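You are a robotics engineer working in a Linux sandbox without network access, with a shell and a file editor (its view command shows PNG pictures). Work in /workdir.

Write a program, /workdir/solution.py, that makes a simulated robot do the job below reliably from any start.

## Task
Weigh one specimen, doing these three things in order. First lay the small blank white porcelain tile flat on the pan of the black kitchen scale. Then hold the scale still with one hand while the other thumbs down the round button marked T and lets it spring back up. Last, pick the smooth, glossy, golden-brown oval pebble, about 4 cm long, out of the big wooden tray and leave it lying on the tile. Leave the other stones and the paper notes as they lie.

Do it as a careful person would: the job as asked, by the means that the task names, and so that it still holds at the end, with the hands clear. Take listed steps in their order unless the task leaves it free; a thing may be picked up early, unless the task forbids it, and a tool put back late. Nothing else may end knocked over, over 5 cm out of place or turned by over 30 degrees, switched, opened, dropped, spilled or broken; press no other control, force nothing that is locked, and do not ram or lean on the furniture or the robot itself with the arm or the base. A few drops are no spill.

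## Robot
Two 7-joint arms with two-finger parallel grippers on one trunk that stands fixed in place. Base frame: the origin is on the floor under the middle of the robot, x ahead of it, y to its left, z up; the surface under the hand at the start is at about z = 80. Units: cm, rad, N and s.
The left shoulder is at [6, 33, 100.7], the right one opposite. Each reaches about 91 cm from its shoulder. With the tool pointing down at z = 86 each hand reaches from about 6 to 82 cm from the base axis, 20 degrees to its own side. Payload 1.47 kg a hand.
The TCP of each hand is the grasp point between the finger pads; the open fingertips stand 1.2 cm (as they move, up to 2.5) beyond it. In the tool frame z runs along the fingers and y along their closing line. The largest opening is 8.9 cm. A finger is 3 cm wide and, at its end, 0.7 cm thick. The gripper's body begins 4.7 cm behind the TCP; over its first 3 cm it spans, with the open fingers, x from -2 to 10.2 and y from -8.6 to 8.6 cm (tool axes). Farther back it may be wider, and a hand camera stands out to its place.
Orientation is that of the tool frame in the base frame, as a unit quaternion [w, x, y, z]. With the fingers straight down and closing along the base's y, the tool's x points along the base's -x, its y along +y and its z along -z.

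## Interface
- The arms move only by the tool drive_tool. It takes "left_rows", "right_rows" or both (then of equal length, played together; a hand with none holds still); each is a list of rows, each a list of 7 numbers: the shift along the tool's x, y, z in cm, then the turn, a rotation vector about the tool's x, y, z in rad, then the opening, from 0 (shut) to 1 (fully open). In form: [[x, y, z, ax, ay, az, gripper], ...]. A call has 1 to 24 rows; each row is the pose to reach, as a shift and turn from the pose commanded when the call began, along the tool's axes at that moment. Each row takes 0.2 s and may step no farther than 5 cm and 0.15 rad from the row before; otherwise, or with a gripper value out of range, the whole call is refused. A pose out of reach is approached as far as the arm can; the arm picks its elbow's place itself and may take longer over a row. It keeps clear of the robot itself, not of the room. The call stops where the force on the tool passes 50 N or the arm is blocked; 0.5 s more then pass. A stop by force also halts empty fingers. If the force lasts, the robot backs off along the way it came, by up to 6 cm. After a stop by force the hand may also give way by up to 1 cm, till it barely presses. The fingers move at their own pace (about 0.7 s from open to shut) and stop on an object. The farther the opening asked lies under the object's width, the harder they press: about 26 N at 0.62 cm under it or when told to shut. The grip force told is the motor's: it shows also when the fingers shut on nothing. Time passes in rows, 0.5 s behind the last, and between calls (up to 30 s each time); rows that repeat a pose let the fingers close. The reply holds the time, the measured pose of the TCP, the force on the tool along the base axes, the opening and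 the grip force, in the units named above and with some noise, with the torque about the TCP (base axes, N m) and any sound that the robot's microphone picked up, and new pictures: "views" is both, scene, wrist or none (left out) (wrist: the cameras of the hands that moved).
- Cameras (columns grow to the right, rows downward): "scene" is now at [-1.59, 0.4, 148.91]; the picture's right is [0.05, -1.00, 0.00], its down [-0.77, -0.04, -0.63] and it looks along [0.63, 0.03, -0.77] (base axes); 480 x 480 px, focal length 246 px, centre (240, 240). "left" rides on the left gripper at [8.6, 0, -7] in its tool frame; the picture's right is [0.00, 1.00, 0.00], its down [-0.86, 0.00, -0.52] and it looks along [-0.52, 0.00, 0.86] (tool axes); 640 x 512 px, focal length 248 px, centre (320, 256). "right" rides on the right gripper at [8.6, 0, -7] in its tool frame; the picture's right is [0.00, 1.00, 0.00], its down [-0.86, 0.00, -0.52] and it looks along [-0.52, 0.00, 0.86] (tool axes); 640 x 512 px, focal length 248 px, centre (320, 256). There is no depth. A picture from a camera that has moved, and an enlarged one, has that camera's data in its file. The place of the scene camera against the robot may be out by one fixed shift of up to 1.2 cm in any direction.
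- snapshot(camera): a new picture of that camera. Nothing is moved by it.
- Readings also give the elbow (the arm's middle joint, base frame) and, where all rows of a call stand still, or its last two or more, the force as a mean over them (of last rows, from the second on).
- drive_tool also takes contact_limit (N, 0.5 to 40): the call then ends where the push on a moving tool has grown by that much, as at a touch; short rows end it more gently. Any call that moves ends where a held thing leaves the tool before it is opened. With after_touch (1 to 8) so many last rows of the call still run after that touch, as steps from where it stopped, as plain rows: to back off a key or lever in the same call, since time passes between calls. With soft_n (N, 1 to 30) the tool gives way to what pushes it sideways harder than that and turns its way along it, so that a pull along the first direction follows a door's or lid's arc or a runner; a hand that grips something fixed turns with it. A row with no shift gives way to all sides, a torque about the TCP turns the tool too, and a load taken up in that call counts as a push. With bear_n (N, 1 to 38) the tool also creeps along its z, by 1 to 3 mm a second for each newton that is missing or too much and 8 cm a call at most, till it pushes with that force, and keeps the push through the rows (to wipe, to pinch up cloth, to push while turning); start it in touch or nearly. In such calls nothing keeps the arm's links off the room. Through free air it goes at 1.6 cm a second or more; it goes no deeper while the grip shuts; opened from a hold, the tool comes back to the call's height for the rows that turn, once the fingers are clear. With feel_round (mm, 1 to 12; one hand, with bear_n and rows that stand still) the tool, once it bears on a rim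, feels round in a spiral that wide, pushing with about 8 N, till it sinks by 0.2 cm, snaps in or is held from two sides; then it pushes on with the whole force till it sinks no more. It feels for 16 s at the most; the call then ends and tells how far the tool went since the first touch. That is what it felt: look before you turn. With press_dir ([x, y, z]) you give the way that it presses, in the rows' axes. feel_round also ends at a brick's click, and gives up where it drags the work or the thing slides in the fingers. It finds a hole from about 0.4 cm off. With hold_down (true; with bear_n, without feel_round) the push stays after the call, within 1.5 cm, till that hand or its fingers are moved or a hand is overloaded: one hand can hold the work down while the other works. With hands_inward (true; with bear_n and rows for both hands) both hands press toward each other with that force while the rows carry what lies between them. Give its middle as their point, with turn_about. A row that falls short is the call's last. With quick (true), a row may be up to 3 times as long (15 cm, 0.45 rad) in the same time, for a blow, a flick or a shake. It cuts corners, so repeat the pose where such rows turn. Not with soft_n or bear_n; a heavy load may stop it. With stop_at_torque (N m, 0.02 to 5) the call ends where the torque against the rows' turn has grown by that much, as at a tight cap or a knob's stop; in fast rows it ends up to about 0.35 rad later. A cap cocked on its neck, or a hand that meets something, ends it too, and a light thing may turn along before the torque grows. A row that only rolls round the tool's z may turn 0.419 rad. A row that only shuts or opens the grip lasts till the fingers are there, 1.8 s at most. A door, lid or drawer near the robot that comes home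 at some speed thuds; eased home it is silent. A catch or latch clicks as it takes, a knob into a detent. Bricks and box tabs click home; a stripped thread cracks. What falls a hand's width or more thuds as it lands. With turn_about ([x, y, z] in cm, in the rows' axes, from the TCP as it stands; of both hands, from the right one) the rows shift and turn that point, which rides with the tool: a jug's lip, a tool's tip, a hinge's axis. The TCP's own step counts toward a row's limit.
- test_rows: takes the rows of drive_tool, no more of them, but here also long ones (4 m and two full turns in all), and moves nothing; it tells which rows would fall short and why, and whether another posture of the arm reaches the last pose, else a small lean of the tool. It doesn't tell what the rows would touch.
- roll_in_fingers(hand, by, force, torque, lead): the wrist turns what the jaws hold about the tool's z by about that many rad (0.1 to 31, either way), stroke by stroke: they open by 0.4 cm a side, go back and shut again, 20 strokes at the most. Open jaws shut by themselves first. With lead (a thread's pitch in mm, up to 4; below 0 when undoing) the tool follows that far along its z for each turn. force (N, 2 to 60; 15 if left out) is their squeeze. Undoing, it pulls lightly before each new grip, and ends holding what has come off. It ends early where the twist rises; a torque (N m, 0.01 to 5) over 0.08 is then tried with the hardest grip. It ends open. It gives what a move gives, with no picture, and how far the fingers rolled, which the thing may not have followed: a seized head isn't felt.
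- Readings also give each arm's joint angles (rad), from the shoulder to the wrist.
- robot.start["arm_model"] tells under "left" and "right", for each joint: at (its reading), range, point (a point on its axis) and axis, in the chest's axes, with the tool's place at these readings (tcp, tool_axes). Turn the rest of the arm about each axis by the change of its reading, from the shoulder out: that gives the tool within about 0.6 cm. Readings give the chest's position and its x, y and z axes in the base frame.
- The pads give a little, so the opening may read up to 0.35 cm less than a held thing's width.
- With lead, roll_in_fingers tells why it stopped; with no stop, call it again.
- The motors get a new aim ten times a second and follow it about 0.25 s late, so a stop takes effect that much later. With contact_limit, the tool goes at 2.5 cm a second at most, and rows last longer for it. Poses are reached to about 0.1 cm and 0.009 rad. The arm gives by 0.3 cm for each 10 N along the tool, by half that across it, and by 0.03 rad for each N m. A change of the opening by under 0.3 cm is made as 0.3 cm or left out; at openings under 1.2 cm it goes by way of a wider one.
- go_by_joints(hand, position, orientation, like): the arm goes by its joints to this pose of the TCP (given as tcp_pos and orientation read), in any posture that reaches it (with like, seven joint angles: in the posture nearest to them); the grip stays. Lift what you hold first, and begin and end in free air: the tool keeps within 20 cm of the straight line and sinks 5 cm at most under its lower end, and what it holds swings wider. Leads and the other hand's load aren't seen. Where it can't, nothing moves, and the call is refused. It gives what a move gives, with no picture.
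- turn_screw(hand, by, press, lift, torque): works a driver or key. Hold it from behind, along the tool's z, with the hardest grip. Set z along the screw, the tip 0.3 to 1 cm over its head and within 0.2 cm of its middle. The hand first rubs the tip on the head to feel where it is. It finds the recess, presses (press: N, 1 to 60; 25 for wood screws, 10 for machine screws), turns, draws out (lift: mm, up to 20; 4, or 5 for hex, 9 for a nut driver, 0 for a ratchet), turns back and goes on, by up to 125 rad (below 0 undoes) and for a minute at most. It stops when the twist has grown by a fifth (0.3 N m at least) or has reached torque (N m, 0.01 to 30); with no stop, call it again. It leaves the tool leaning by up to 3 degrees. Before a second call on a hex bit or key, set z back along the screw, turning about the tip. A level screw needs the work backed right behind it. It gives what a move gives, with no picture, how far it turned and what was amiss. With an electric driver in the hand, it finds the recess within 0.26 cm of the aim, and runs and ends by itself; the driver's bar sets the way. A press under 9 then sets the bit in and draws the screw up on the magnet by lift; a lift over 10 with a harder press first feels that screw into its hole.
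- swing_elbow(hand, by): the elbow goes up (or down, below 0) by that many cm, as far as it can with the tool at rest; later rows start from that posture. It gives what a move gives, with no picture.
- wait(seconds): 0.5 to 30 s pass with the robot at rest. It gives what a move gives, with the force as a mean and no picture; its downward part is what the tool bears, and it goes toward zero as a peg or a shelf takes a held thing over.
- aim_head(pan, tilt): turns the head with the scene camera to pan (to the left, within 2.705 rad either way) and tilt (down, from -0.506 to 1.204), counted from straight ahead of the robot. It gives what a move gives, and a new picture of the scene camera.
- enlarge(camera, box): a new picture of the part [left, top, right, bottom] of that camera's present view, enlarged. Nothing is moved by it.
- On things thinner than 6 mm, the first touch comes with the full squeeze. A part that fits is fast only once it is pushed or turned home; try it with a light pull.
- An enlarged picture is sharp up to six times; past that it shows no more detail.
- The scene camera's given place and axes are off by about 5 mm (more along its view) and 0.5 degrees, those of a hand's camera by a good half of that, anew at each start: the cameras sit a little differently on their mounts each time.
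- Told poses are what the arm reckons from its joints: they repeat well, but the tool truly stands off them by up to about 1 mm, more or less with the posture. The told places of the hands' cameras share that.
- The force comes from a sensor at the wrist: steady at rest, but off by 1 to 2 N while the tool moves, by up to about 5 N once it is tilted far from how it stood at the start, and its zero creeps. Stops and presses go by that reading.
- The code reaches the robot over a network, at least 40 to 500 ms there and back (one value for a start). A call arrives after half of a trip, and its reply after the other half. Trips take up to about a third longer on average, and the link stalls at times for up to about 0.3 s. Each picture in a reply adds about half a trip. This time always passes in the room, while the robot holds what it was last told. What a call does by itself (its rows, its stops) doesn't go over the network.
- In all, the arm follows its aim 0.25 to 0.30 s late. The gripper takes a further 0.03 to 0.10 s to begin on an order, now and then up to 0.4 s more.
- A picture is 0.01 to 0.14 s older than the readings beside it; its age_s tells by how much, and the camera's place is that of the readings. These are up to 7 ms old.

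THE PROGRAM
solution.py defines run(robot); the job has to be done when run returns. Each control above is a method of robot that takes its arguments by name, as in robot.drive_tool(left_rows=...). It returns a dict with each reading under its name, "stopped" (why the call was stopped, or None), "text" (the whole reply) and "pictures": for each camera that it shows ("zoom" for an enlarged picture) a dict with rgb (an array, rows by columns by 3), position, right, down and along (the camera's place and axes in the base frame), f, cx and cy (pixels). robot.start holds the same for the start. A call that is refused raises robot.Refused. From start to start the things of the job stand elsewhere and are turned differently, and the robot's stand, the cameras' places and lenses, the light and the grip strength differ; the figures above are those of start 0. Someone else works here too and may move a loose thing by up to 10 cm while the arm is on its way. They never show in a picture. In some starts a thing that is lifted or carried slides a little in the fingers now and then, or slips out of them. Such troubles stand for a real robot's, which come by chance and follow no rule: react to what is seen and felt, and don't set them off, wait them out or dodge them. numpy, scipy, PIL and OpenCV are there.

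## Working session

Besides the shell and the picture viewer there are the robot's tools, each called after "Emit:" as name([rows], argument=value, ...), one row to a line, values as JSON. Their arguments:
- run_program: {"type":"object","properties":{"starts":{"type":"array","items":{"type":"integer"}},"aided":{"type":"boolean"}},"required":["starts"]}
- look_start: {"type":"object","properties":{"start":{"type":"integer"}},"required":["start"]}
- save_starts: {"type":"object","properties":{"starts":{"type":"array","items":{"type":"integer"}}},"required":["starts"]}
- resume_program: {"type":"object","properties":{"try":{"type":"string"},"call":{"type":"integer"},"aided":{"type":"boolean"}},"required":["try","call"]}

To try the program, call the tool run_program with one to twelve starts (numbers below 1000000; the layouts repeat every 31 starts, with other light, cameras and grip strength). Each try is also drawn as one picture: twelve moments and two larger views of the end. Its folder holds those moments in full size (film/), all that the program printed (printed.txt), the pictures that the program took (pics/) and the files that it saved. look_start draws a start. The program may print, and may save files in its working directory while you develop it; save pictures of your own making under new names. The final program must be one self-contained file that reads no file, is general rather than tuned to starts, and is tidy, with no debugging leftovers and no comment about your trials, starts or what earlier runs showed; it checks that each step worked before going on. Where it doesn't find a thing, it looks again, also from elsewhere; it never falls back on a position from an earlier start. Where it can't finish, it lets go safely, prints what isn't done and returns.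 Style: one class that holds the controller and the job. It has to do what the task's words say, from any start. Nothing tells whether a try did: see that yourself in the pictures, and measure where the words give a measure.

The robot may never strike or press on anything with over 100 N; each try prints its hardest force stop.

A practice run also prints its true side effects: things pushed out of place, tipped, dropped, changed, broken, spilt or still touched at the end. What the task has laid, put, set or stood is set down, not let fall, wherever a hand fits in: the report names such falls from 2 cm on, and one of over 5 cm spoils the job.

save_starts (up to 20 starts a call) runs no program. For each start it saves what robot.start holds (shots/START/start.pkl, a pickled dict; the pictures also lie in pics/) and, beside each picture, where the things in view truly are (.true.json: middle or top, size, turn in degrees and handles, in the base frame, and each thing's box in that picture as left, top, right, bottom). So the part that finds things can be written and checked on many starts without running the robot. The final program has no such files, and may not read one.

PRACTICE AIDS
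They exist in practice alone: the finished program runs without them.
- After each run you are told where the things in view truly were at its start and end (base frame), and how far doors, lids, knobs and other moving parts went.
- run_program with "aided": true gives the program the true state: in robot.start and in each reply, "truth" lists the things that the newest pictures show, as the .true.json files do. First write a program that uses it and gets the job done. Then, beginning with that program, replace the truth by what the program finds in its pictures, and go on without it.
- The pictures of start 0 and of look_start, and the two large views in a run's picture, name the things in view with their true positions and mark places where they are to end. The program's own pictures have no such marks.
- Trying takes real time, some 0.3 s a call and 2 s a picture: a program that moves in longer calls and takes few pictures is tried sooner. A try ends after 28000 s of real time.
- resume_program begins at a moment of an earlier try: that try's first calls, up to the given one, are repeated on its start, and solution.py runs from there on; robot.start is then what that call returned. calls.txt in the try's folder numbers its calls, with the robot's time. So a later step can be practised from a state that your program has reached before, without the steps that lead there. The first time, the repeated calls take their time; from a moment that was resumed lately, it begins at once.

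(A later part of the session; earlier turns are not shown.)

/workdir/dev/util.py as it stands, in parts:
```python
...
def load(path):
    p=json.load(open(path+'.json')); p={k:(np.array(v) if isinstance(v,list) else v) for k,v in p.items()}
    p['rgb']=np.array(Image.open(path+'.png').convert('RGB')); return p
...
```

View /workdir/dev/m.png

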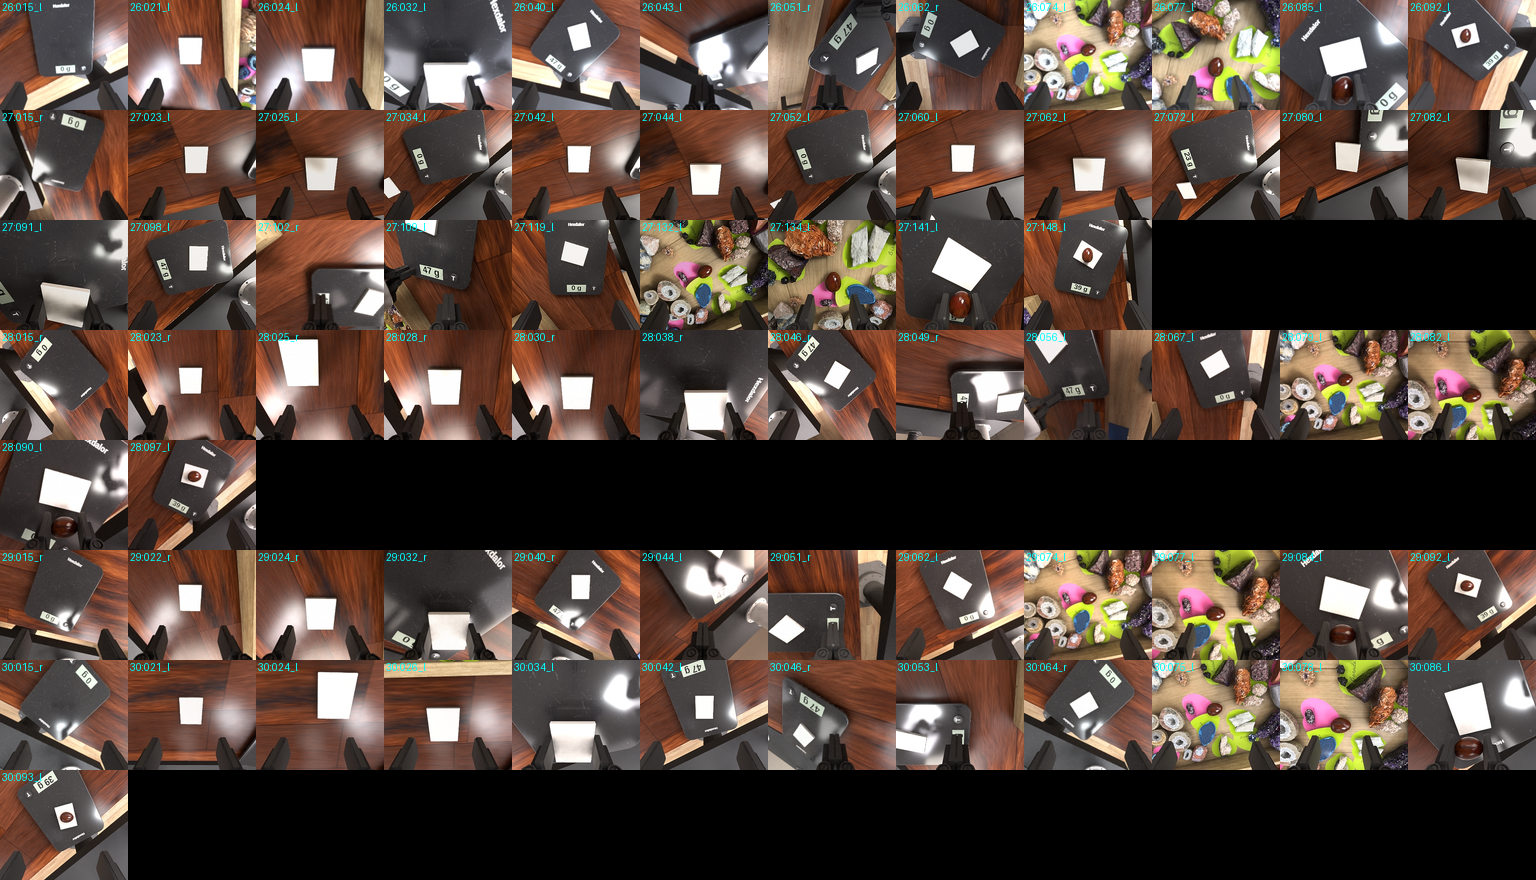

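View /workdir/runs/016_start27/film.png

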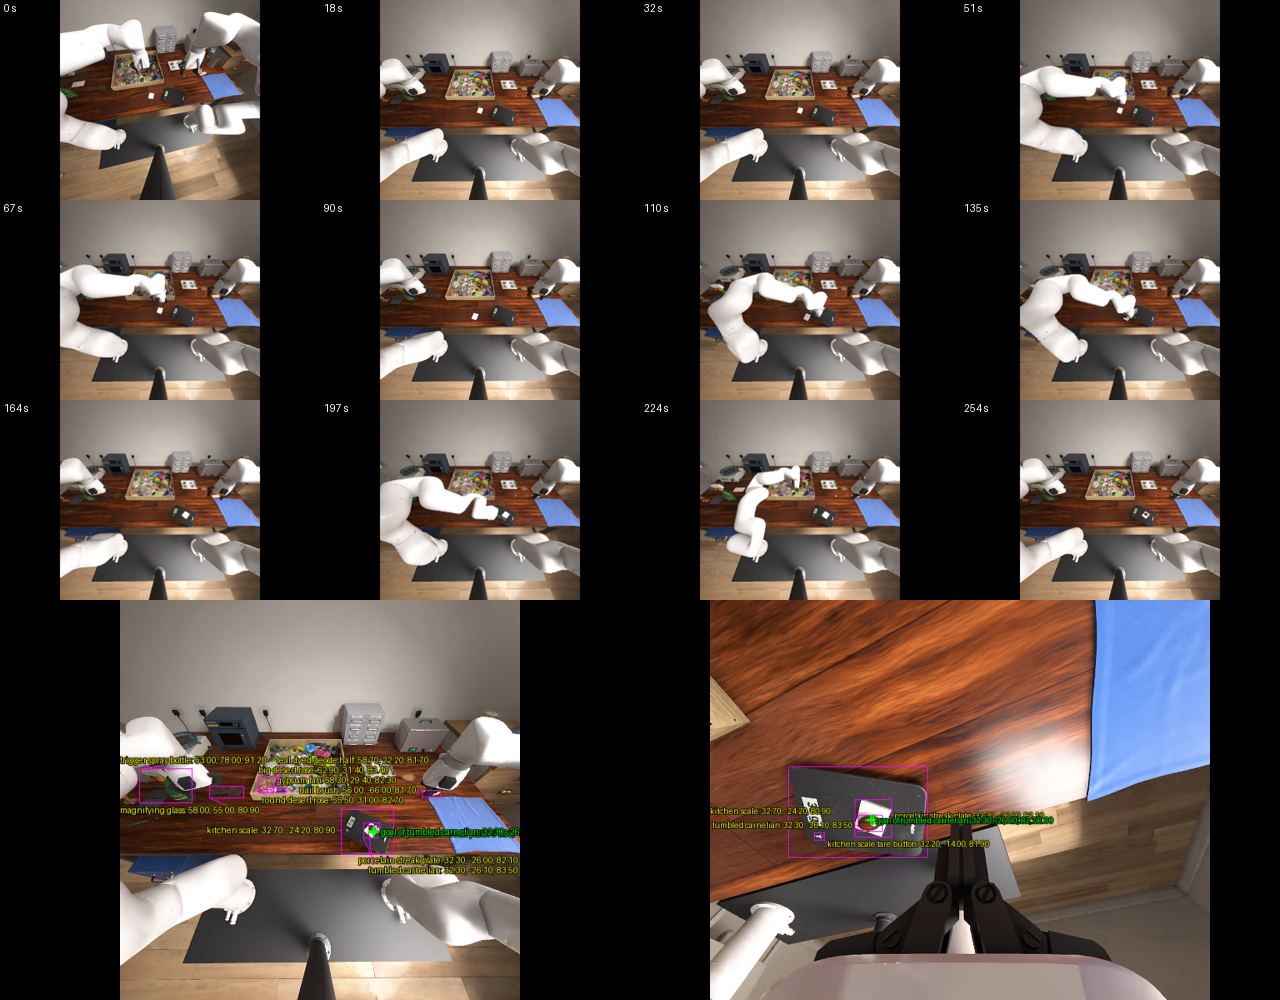

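```bash
cd /workdir && cmp solution.py dev/final_v1.py && cat > solution.py <<'EOF'
def run(robot):
    s = robot.start
    print("stopped:", s.get("stopped"))
    for k in s:
        if any(w in k for w in ("tcp_pos", "_force", "gripper_width", "sound")):
            print(k, s[k])
    print(s["text"][:260])
EOF
```

```text
(no output)
```

Emit:
resume_program(try="015_start24", call=22)

```text
start 24: the program ran to its end; ended at 44 s after 0 calls; force stops 0; side effects: streak plate is still touched; picture: runs/017_start24/film.png
truly, at the start (base frame, cm): porcelain streak plate middle [43.0, 13.8, 80.3], turned 178.0 degrees; kitchen scale pan top [42.5, -34.5, 81.8], turned 125.0 degrees; kitchen scale middle [44.0, -33.5, 80.9], turned 125.0 degrees; kitchen scale tare button middle [47.9, -24.1, 81.9], slid to -0.0 (shut 0.0, open 0.2); tumbled carnelian middle [72.3, 3.1, 82.0], turned -90.0 degrees; peach stilbite on basalt middle [61.8, 3.2, 82.0], turned -90.0 degrees; green stilbite note middle [61.2, 3.4, 80.8], its own corners [[59.0, 6.4, 80.8], [58.9, 0.6, 80.8], [64.1, 1.7, 80.8], [63.8, 5.5, 80.8]], 100% lying open; bismuth crystal middle [62.2, -4.4, 81.6], turned -90.0 degrees; green bismuth note middle [62.4, -3.0, 80.8], its own corners [[60.1, -0.7, 80.9], [59.6, -4.9, 80.8], [64.8, -5.7, 80.8], [64.6, -0.2, 80.8]], 100% lying open; red agate geode middle [61.5, 10.5, 81.9], turned -90.0 degrees; big amethyst cluster middle [61.2, -12.3, 82.9], turned -90.0 degrees; steel pin magnet middle [64.0, -44.0, 81.3], turned -90.0 degrees; narrow geode half middle [62.6, 13.2, 81.7], turned -90.0 degrees; alabaster slab middle [65.9, -3.0, 81.4], turned -90.0 degrees; long dark amethyst middle [65.5, -9.1, 82.4], turned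 -90.0 degrees; blue agate slice middle [66.4, 6.5, 81.1], turned -90.0 degrees
truly, at the end (base frame, cm): porcelain streak plate middle [41.8, 16.5, 80.3], turned 174.0 degrees; kitchen scale pan top [42.5, -34.5, 81.8], turned 125.0 degrees; kitchen scale middle [44.0, -33.5, 80.9], turned 125.0 degrees; kitchen scale tare button middle [47.9, -24.1, 81.9], slid to -0.0 (shut 0.0, open 0.2); tumbled carnelian middle [72.3, 3.1, 82.0], turned -90.0 degrees; dark blue dyed geode half middle [61.1, 19.9, 81.7], turned -90.0 degrees; red agate geode middle [61.5, 10.5, 81.9], turned -90.0 degrees; narrow geode half middle [62.6, 13.2, 81.7], turned -90.0 degrees; pink geodes note middle [62.5, 20.3, 80.8], its own corners [[59.6, 22.6, 80.8], [60.4, 17.7, 80.8], [64.7, 17.7, 80.8], [65.5, 22.6, 80.8]], 100% lying open; green stilbite note middle [61.2, 3.4, 80.8], its own corners [[59.0, 6.4, 80.8], [58.9, 0.6, 80.8], [64.1, 1.7, 80.8], [63.8, 5.5, 80.8]], 100% lying open; peach stilbite on basalt middle [61.8, 3.2, 82.0], turned -90.0 degrees; teal dyed geode half middle [63.7, 22.2, 81.7], turned -90.0 degrees; small grey geode half middle [65.4, 16.9, 81.6], turned -90.0 degrees; wide pink geode half middle [67.2, 13.1, 82.2], turned -90.0 degrees; round desert rose middle [60.5, 31.0, 82.7], turned -90.0 degrees; small gypsum fan middle [64.2, 26.5, 82.0], turned -90.0 degrees
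truly, parts that move: kitchen scale tare button slides from 0 (shut) to 2 (open) mm: -0 at the start, -0 to -0 on the way, -0 at the end
stopped: None
left_tcp_pos [38.06, 44.98, 103.08]
left_force [-0.6, 0.1, -0.1]
left_gripper_width 8.88
left_gripper_force 0.1
right_tcp_pos [43.09, 14.1, 82.84]
right_force [0.2, 1.2, 6.9]
right_gripper_width 3.29
right_gripper_force 0.9
time: 43.7
left_tcp_pos: [38.06, 44.98, 103.08]
left_orientation: [0.001, 0.984, 0.176, 0.002]
left_force: [-0.6, 0.1, -0.1]
left_mean force: [-0.46, 0.11, -0.15]
left_wrist_torque: [-0.02, -0.11, -0.01]
left_gripper_width: 8.88
left_gripper_force: 0.1
left_jo
```

Emit:
resume_program(try="015_start24", call=23)

```text
start 24: the program ran to its end; ended at 47 s after 0 calls; force stops 0; side effects: none; picture: runs/018_start24/film.png
truly, at the start (base frame, cm): porcelain streak plate middle [43.0, 13.8, 80.3], turned 178.0 degrees; kitchen scale pan top [42.5, -34.5, 81.8], turned 125.0 degrees; kitchen scale middle [44.0, -33.5, 80.9], turned 125.0 degrees; kitchen scale tare button middle [47.9, -24.1, 81.9], slid to -0.0 (shut 0.0, open 0.2); tumbled carnelian middle [72.3, 3.1, 82.0], turned -90.0 degrees; peach stilbite on basalt middle [61.8, 3.2, 82.0], turned -90.0 degrees; green stilbite note middle [61.2, 3.4, 80.8], its own corners [[59.0, 6.4, 80.8], [58.9, 0.6, 80.8], [64.1, 1.7, 80.8], [63.8, 5.5, 80.8]], 100% lying open; bismuth crystal middle [62.2, -4.4, 81.6], turned -90.0 degrees; green bismuth note middle [62.4, -3.0, 80.8], its own corners [[60.1, -0.7, 80.9], [59.6, -4.9, 80.8], [64.8, -5.7, 80.8], [64.6, -0.2, 80.8]], 100% lying open; red agate geode middle [61.5, 10.5, 81.9], turned -90.0 degrees; big amethyst cluster middle [61.2, -12.3, 82.9],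 turned -90.0 degrees; steel pin magnet middle [64.0, -44.0, 81.3], turned -90.0 degrees; narrow geode half middle [62.6, 13.2, 81.7], turned -90.0 degrees; alabaster slab middle [65.9, -3.0, 81.4], turned -90.0 degrees; long dark amethyst middle [65.5, -9.1, 82.4], turned -90.0 degrees; blue agate slice middle [66.4, 6.5, 81.1], turned -90.0 degrees
truly, at the end (base frame, cm): porcelain streak plate middle [41.8, 17.9, 80.3], turned 174.0 degrees; kitchen scale pan top [42.5, -34.5, 81.8], turned 125.0 degrees; kitchen scale middle [44.0, -33.5, 80.9], turned 125.0 degrees; round desert rose middle [60.5, 31.0, 82.7], turned -90.0 degrees; gypsum fan middle [63.3, 29.5, 82.3], turned -90.0 degrees; alabaster slab middle [65.9, -3.0, 81.4], turned -90.0 degrees; green magnesite note middle [67.3, -1.9, 80.8], its own corners [[64.3, 0.3, 80.9], [65.0, -4.4, 80.8], [69.0, -5.2, 80.8], [69.9, 0.7, 80.8]], 100% lying open; white magnesite slab middle [68.3, -2.5, 81.5], turned -90.0 degrees; big desert rose middle [67.9, 31.5, 83.4], turned -90.0 degrees; big amethyst cluster middle [61.2, -12.3, 82.9], turned -90.0 degrees; long dark amethyst middle [65.5, -9.1, 82.4], turned -90.0 degrees; magnifying glass middle [63.0, 55.0, 80.9], turned -82.0 degrees; banded blue agate middle [82.2, 14.0, 82.3], turned -90.0 degrees; long pink calcite middle [82.6, 19.2, 83.4], turned -90.0 degrees; trigger spray bottle middle [58.0, 78.0, 91.2], turned -90.0 degrees; spray bottle trigger middle [58.0, 81.1, 98.0], turned to -0.0 degrees (shut 0.0, open 20.0)
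truly, parts that move: kitchen scale tare button slides from 0 (shut) to 2 (open) mm: -0 at the start, -0 to -0 on the way, -0 at the end; spray bottle trigger turns from 0 (shut) to 20 (open) degrees: -0 at the start, -0 to -0 on the way, -0 at the end
stopped: None
left_tcp_pos [38.07, 44.98, 103.08]
left_force [-0.3, 0.1, -0.2]
left_gripper_width 8.88
left_gripper_force 0.1
right_tcp_pos [43.09, 14.04, 82.89]
right_force [-0.3, 0.0, -0.1]
right_gripper_width 7.03
right_gripper_force 0.1
time: 46.5
left_tcp_pos: [38.07, 44.98, 103.08]
left_orientation: [0.001, 0.984, 0.176, 0.002]
left_force: [-0.3, 0.1, -0.2]
left_mean force: [-0.49, 0.09, -0.15]
left_wrist_torque: [-0.01, -0.05, -0.01]
left_gripper_width: 8.88
left_gripper_force: 0.1
left_jo
```

Emit:
resume_program(try="016_start27", call=24)

```text
start 27: the program ran to its end; ended at 49 s after 0 calls; force stops 0; side effects: none; picture: runs/019_start27/film.png
truly, at the start (base frame, cm): porcelain streak plate middle [38.3, -0.9, 80.3], turned -19.0 degrees; kitchen scale pan top [31.8, -25.8, 81.8], turned 150.0 degrees; kitchen scale middle [32.7, -24.2, 80.9], turned 150.0 degrees; kitchen scale tare button middle [32.2, -14.0, 81.9], slid to -0.0 (shut 0.0, open 0.2); tumbled carnelian middle [67.3, 3.1, 82.0], turned -90.0 degrees; peach stilbite on basalt middle [56.8, 3.2, 82.0], turned -90.0 degrees; green stilbite note middle [56.2, 3.4, 80.8], its own corners [[54.0, 6.4, 80.8], [53.9, 0.6, 80.8], [59.1, 1.6, 80.8], [58.8, 5.5, 80.8]], 100% lying open; bismuth crystal middle [57.2, -4.4, 81.6], turned -90.0 degrees; green bismuth note middle [57.4, -3.0, 80.8], its own corners [[55.1, -0.7, 80.9], [54.6, -4.9, 80.8], [59.8, -5.7, 80.8], [59.6, -0.3, 80.8]], 100% lying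 open; red agate geode middle [56.5, 10.5, 81.9], turned -90.0 degrees; big amethyst cluster middle [56.2, -12.3, 82.9], turned -90.0 degrees; alabaster slab middle [60.9, -3.0, 81.4], turned -90.0 degrees; narrow geode half middle [57.6, 13.2, 81.7], turned -90.0 degrees; long dark amethyst middle [60.5, -9.1, 82.4], turned -90.0 degrees; blue agate slice middle [61.4, 6.5, 81.1], turned -90.0 degrees; green magnesite note middle [62.3, -1.9, 80.8], its own corners [[59.3, 0.3, 80.9], [60.0, -4.4, 80.8], [64.0, -5.2, 80.8], [64.9, 0.7, 80.8]], 100% lying open
truly, at the end (base frame, cm): porcelain streak plate middle [38.4, -0.8, 80.3], turned -19.0 degrees; kitchen scale pan top [31.8, -25.8, 81.8], turned 150.0 degrees; kitchen scale middle [32.7, -24.2, 80.9], turned 150.0 degrees; kitchen scale tare button middle [32.2, -14.0, 81.9], slid to -0.0 (shut 0.0, open 0.2); tumbled carnelian middle [67.3, 3.1, 82.0], turned -90.0 degrees; green stilbite note middle [56.2, 3.4, 80.8], its own corners [[54.0, 6.4, 80.8], [53.9, 0.6, 80.8], [59.1, 1.6, 80.8], [58.8, 5.5, 80.8]], 100% lying open; peach stilbite on basalt middle [56.8, 3.2, 82.0], turned -90.0 degrees; green bismuth note middle [57.4, -3.0, 80.8], its own corners [[55.1, -0.7, 80.9], [54.6, -4.9, 80.8], [59.8, -5.7, 80.8], [59.6, -0.3, 80.8]], 100% lying open; bismuth crystal middle [57.2, -4.4, 81.6], turned -90.0 degrees; big amethyst cluster middle [56.2, -12.3, 82.9], turned -90.0 degrees; red agate geode middle [56.5, 10.5, 81.9], turned -90.0 degrees; alabaster slab middle [60.9, -3.0, 81.4], turned -90.0 degrees; long dark amethyst middle [60.5, -9.1, 82.4], turned -90.0 degrees; narrow geode half middle [57.6, 13.2, 81.7], turned -90.0 degrees; green magnesite note middle [62.3, -1.9, 80.8], its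 own corners [[59.3, 0.3, 80.9], [60.0, -4.4, 80.8], [64.0, -5.2, 80.8], [64.9, 0.7, 80.8]], 100% lying open; blue agate slice middle [61.4, 6.5, 81.1], turned -90.0 degrees
truly, parts that move: kitchen scale tare button slides from 0 (shut) to 2 (open) mm: -0 at the start, -0 to -0 on the way, -0 at the end
stopped: stopped in row 5 (left hand): the held thing left the tool; the commanded pose is now the measured one
left_tcp_pos [38.44, -0.7, 85.41]
left_force [-0.1, 0.2, -0.2]
left_gripper_width 0.0
left_gripper_force 21.5
right_tcp_pos [38.0, -45.03, 103.07]
right_force [-0.2, 0.1, 0.1]
right_gripper_width 8.88
right_gripper_force 0.1
time: 49.3
left_tcp_pos: [38.44, -0.7, 85.41]
left_orientation: [0.002, 0.987, -0.161, 0.002]
left_force: [-0.1, 0.2, -0.2]
left_wrist_torque: [-0.03, -0.02, 0.0]
left_gripper_width: 0.0
left_gripper_force: 21.5
left_joint angles: [0.122, 0.188, 0.695, 2.215,
```

Emit:
resume_program(try="016_start27", call=54)

```text
start 27: the program ran to its end; ended at 111 s after 0 calls; force stops 0; side effects: streak plate is still touched; picture: runs/020_start27/film.png
truly, at the start (base frame, cm): porcelain streak plate middle [38.3, -0.9, 80.3], turned -19.0 degrees; kitchen scale pan top [31.8, -25.8, 81.8], turned 150.0 degrees; kitchen scale middle [32.7, -24.2, 80.9], turned 150.0 degrees; kitchen scale tare button middle [32.2, -14.0, 81.9], slid to -0.0 (shut 0.0, open 0.2); tumbled carnelian middle [67.3, 3.1, 82.0], turned -90.0 degrees; peach stilbite on basalt middle [56.8, 3.2, 82.0], turned -90.0 degrees; green stilbite note middle [56.2, 3.4, 80.8], its own corners [[54.0, 6.4, 80.8], [53.9, 0.6, 80.8], [59.1, 1.6, 80.8], [58.8, 5.5, 80.8]], 100% lying open; bismuth crystal middle [57.2, -4.4, 81.6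], turned -90.0 degrees; green bismuth note middle [57.4, -3.0, 80.8], its own corners [[55.1, -0.7, 80.9], [54.6, -4.9, 80.8], [59.8, -5.7, 80.8], [59.6, -0.3, 80.8]], 100% lying open; red agate geode middle [56.5, 10.5, 81.9], turned -90.0 degrees; big amethyst cluster middle [56.2, -12.3, 82.9], turned -90.0 degrees; alabaster slab middle [60.9, -3.0, 81.4], turned -90.0 degrees; narrow geode half middle [57.6, 13.2, 81.7], turned -90.0 degrees; long dark amethyst middle [60.5, -9.1, 82.4], turned -90.0 degrees; blue agate slice middle [61.4, 6.5, 81.1], turned -90.0 degrees; green magnesite note middle [62.3, -1.9, 80.8], its own corners [[59.3, 0.3, 80.9], [60.0, -4.4, 80.8], [64.0, -5.2, 80.8], [64.9, 0.7, 80.8]], 100% lying open
truly, at the end (base frame, cm): porcelain streak plate middle [29.1, -22.8, 83.9], turned -45.0 degrees; kitchen scale pan top [31.8, -25.8, 81.8], turned 150.0 degrees; kitchen scale middle [32.7, -24.2, 80.9], turned 150.0 degrees; kitchen scale tare button middle [32.2, -14.0, 81.9], slid to -0.0 (shut 0.0, open 0.2); big amethyst cluster middle [56.2, -12.3, 82.9], turned -90.0 degrees; nail brush middle [56.0, -66.0, 81.7], turned -80.0 degrees; microfibre cloth middle [38.0, -80.1, 80.3], its own corners [[21.5, -63.1, 80.3], [21.3, -95.5, 80.4], [53.6, -96.3, 80.3], [53.8, -64.0, 80.5]], 100% lying open; field-found fluorite middle [74.8, -44.5, 81.8], turned -90.0 degrees; field-found quartz middle [74.6, -35.4, 81.8], turned -90.0 degrees
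truly, parts that move: kitchen scale tare button slides from 0 (shut) to 2 (open) mm: -0 at the start, -0 to -0 on the way, -0 at the end
stopped: None
left_tcp_pos [29.21, -22.84, 86.0]
left_force [0.3, 0.2, -0.6]
left_gripper_width 5.0
left_gripper_force 27.7
right_tcp_pos [37.99, -45.03, 103.07]
right_force [-0.2, 0.0, -0.3]
right_gripper_width 8.88
right_gripper_force 0.1
time: 111.4
left_tcp_pos: [29.21, -22.84, 86.0]
left_orientation: [0.002, 0.924, -0.383, 0.001]
left_force: [0.3, 0.2, -0.6]
left_wrist_torque: [-0.02, 0.03, 0.0]
left_gripper_width: 5.0
left_gripper_force: 27.7
left_joint angles: [0.686, 0.648, 0.628, 1.583,
```

```bash
cd /workdir && cp solution.py dev/probe.py && cp dev/final_v1.py solution.py && cmp solution.py runs/016_start27/solution.py && echo restored
```

```text
restored
```

```bash
cd /workdir && cmp solution.py runs/016_start30/solution.py && echo "same as tested" && sed -n 1,56p solution.py && grep -nE "open\(|pickle|truth|\.save\(|imwrite|start [0-9]|trial|debug|TODO" solution.py; grep -c "^class " solution.py; python3 - <<'EOF'
import json, numpy as np
for r, pics in (("014_start16", ("024_left", "046_right")), ("014_start17", ("024_left", "045_right")),
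                ("016_start27", ("025_left", "044_left", "062_left", "082_left"))):
    out = []
    for p in pics:
        c = json.load(open(f"runs/{r}/pics/{p}.json"))
        from PIL import Image
        import cv2
        im = np.array(Image.open(f"runs/{r}/pics/{p}.png").convert("RGB")).min(2)
        n, lab, st, cen = cv2.connectedComponentsWithStats((im > 165).astype(np.uint8))
        k = 1 + np.argmin(np.hypot(*(cen[1:] - [320, 260]).T) + 1e4 * (st[1:, 4] < 2000))
        u, v = cen[k]
        d = np.array(c["along"]) + np.array(c["right"]) * (u - c["cx"]) / c["f"] + np.array(c["down"]) * (v - c["cy"]) / c["f"]
        o = np.array(c["position"]); out.append(np.round((o + d * (80.6 - o[2]) / d[2])[:2], 1).tolist())
    print(r, "tile before each pick-up:", out)
EOF
```

```text
same as tested
"""Weigh a pebble: tile on the scale's pan, tare with two hands, pebble on the tile.

Lengths are in cm and angles in rad. A tool pose is [x, y, z, heading, pitch, roll]:
heading is the direction of the hand's camera side, and a positive pitch raises that side.
A thing's place is [x, y, z, yaw], with z at its middle (for the scale and the tray: its top).
"""
import cv2
import numpy as np
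from scipy.optimize import minimize
from scipy.spatial.transform import Rotation

PI = np.pi


class Weigher:
    HANDS = ("left", "right")

    # The robot.
    MAX_OPENING = 8.9
    FINGER_HALF_WIDTH = 1.5
    FINGER_THICKNESS = 0.7
    TIP_REACH = ((0.0, 2.7, 3.6, 5.0, 6.2, 7.1, 8.9), (2.45, 2.54, 2.46, 2.28, 2.08, 1.86, 1.23))
    UP = np.array([0, 0, 1.0, 0, 0, 0])
    HEAD_AIMS = ((0.0, 0.9), (0.15, 0.78), (-0.15, 0.78))
    PARK = {"left": (38.0, 45.0, 103.0), "right": (38.0, -45.0, 103.0)}

    # The things. Points on the scale are given in its own axes, the display at -y.
    TABLE = 80.0
    WORK_AREA = ((15.0, 110.0), (-65.0, 65.0))
    TABLE_SPOTS = ((42, 0), (42, 26), (42, -26), (42, 50), (42, -50), (64, -28))
    SCALE_SIZE = (17.0, 22.0)
    SCALE_TOP = TABLE + 1.8
    PAN, PAN_SIZE = (0.0, 1.8), (14.6, 14.0)
    DISPLAY, DISPLAY_SIZE = (0.0, -8.6), (6.1, 2.55)
    BUTTON, BUTTON_TOP = (5.6, -8.6), SCALE_TOP + 0.3
    HOLD_SPOT = (-6.0, -9.0)
    TILE_SIZE = (6.5, 5.0, 0.6)
    PEBBLE_RADII = (1.9, 1.5, 1.15)
    TRAY_SIZE = (55.0, 55.0)
    TRAY_FLOOR, TRAY_RIM = TABLE + 0.8, TABLE + 6.3

    def __init__(self, robot):
        self.robot = robot
        self.now = robot.start
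        self.arms = {hand: {key: np.array(value, float) for key, value in model.items()}
                     for hand, model in robot.start["arm_model"].items()}
        self.opening = {hand: self.MAX_OPENING for hand in self.HANDS}
        self.mount_error = {hand: np.zeros(3) for hand in self.HANDS}
        self.head_error = np.zeros(3)
        self.scale = self.tray = self.tile = self.pebble = None
        self.bare_table = None
        self.look_alikes, self.failed_grips = [], []
        self.presses = self.done = 0

    # ------------------------------------------------------------------ geometry

494:        trials = np.stack(np.meshgrid(*[np.arange(-0.9, 0.91, 0.075)] * 3), -1).reshape(-1, 3)
495:        misfits = misfit(trials)
497:            self.mount_error[hand] = trials[misfits < misfits.min() + 0.04].mean(0)
1
014_start16 tile before each pick-up: [[38.4, 32.0], [39.3, 16.7]]
014_start17 tile before each pick-up: [[51.3, 31.8], [47.9, 19.4]]
016_start27 tile before each pick-up: [[38.7, -1.0], [38.8, -0.8], [32.1, 4.0], [30.1, -7.8]]
```

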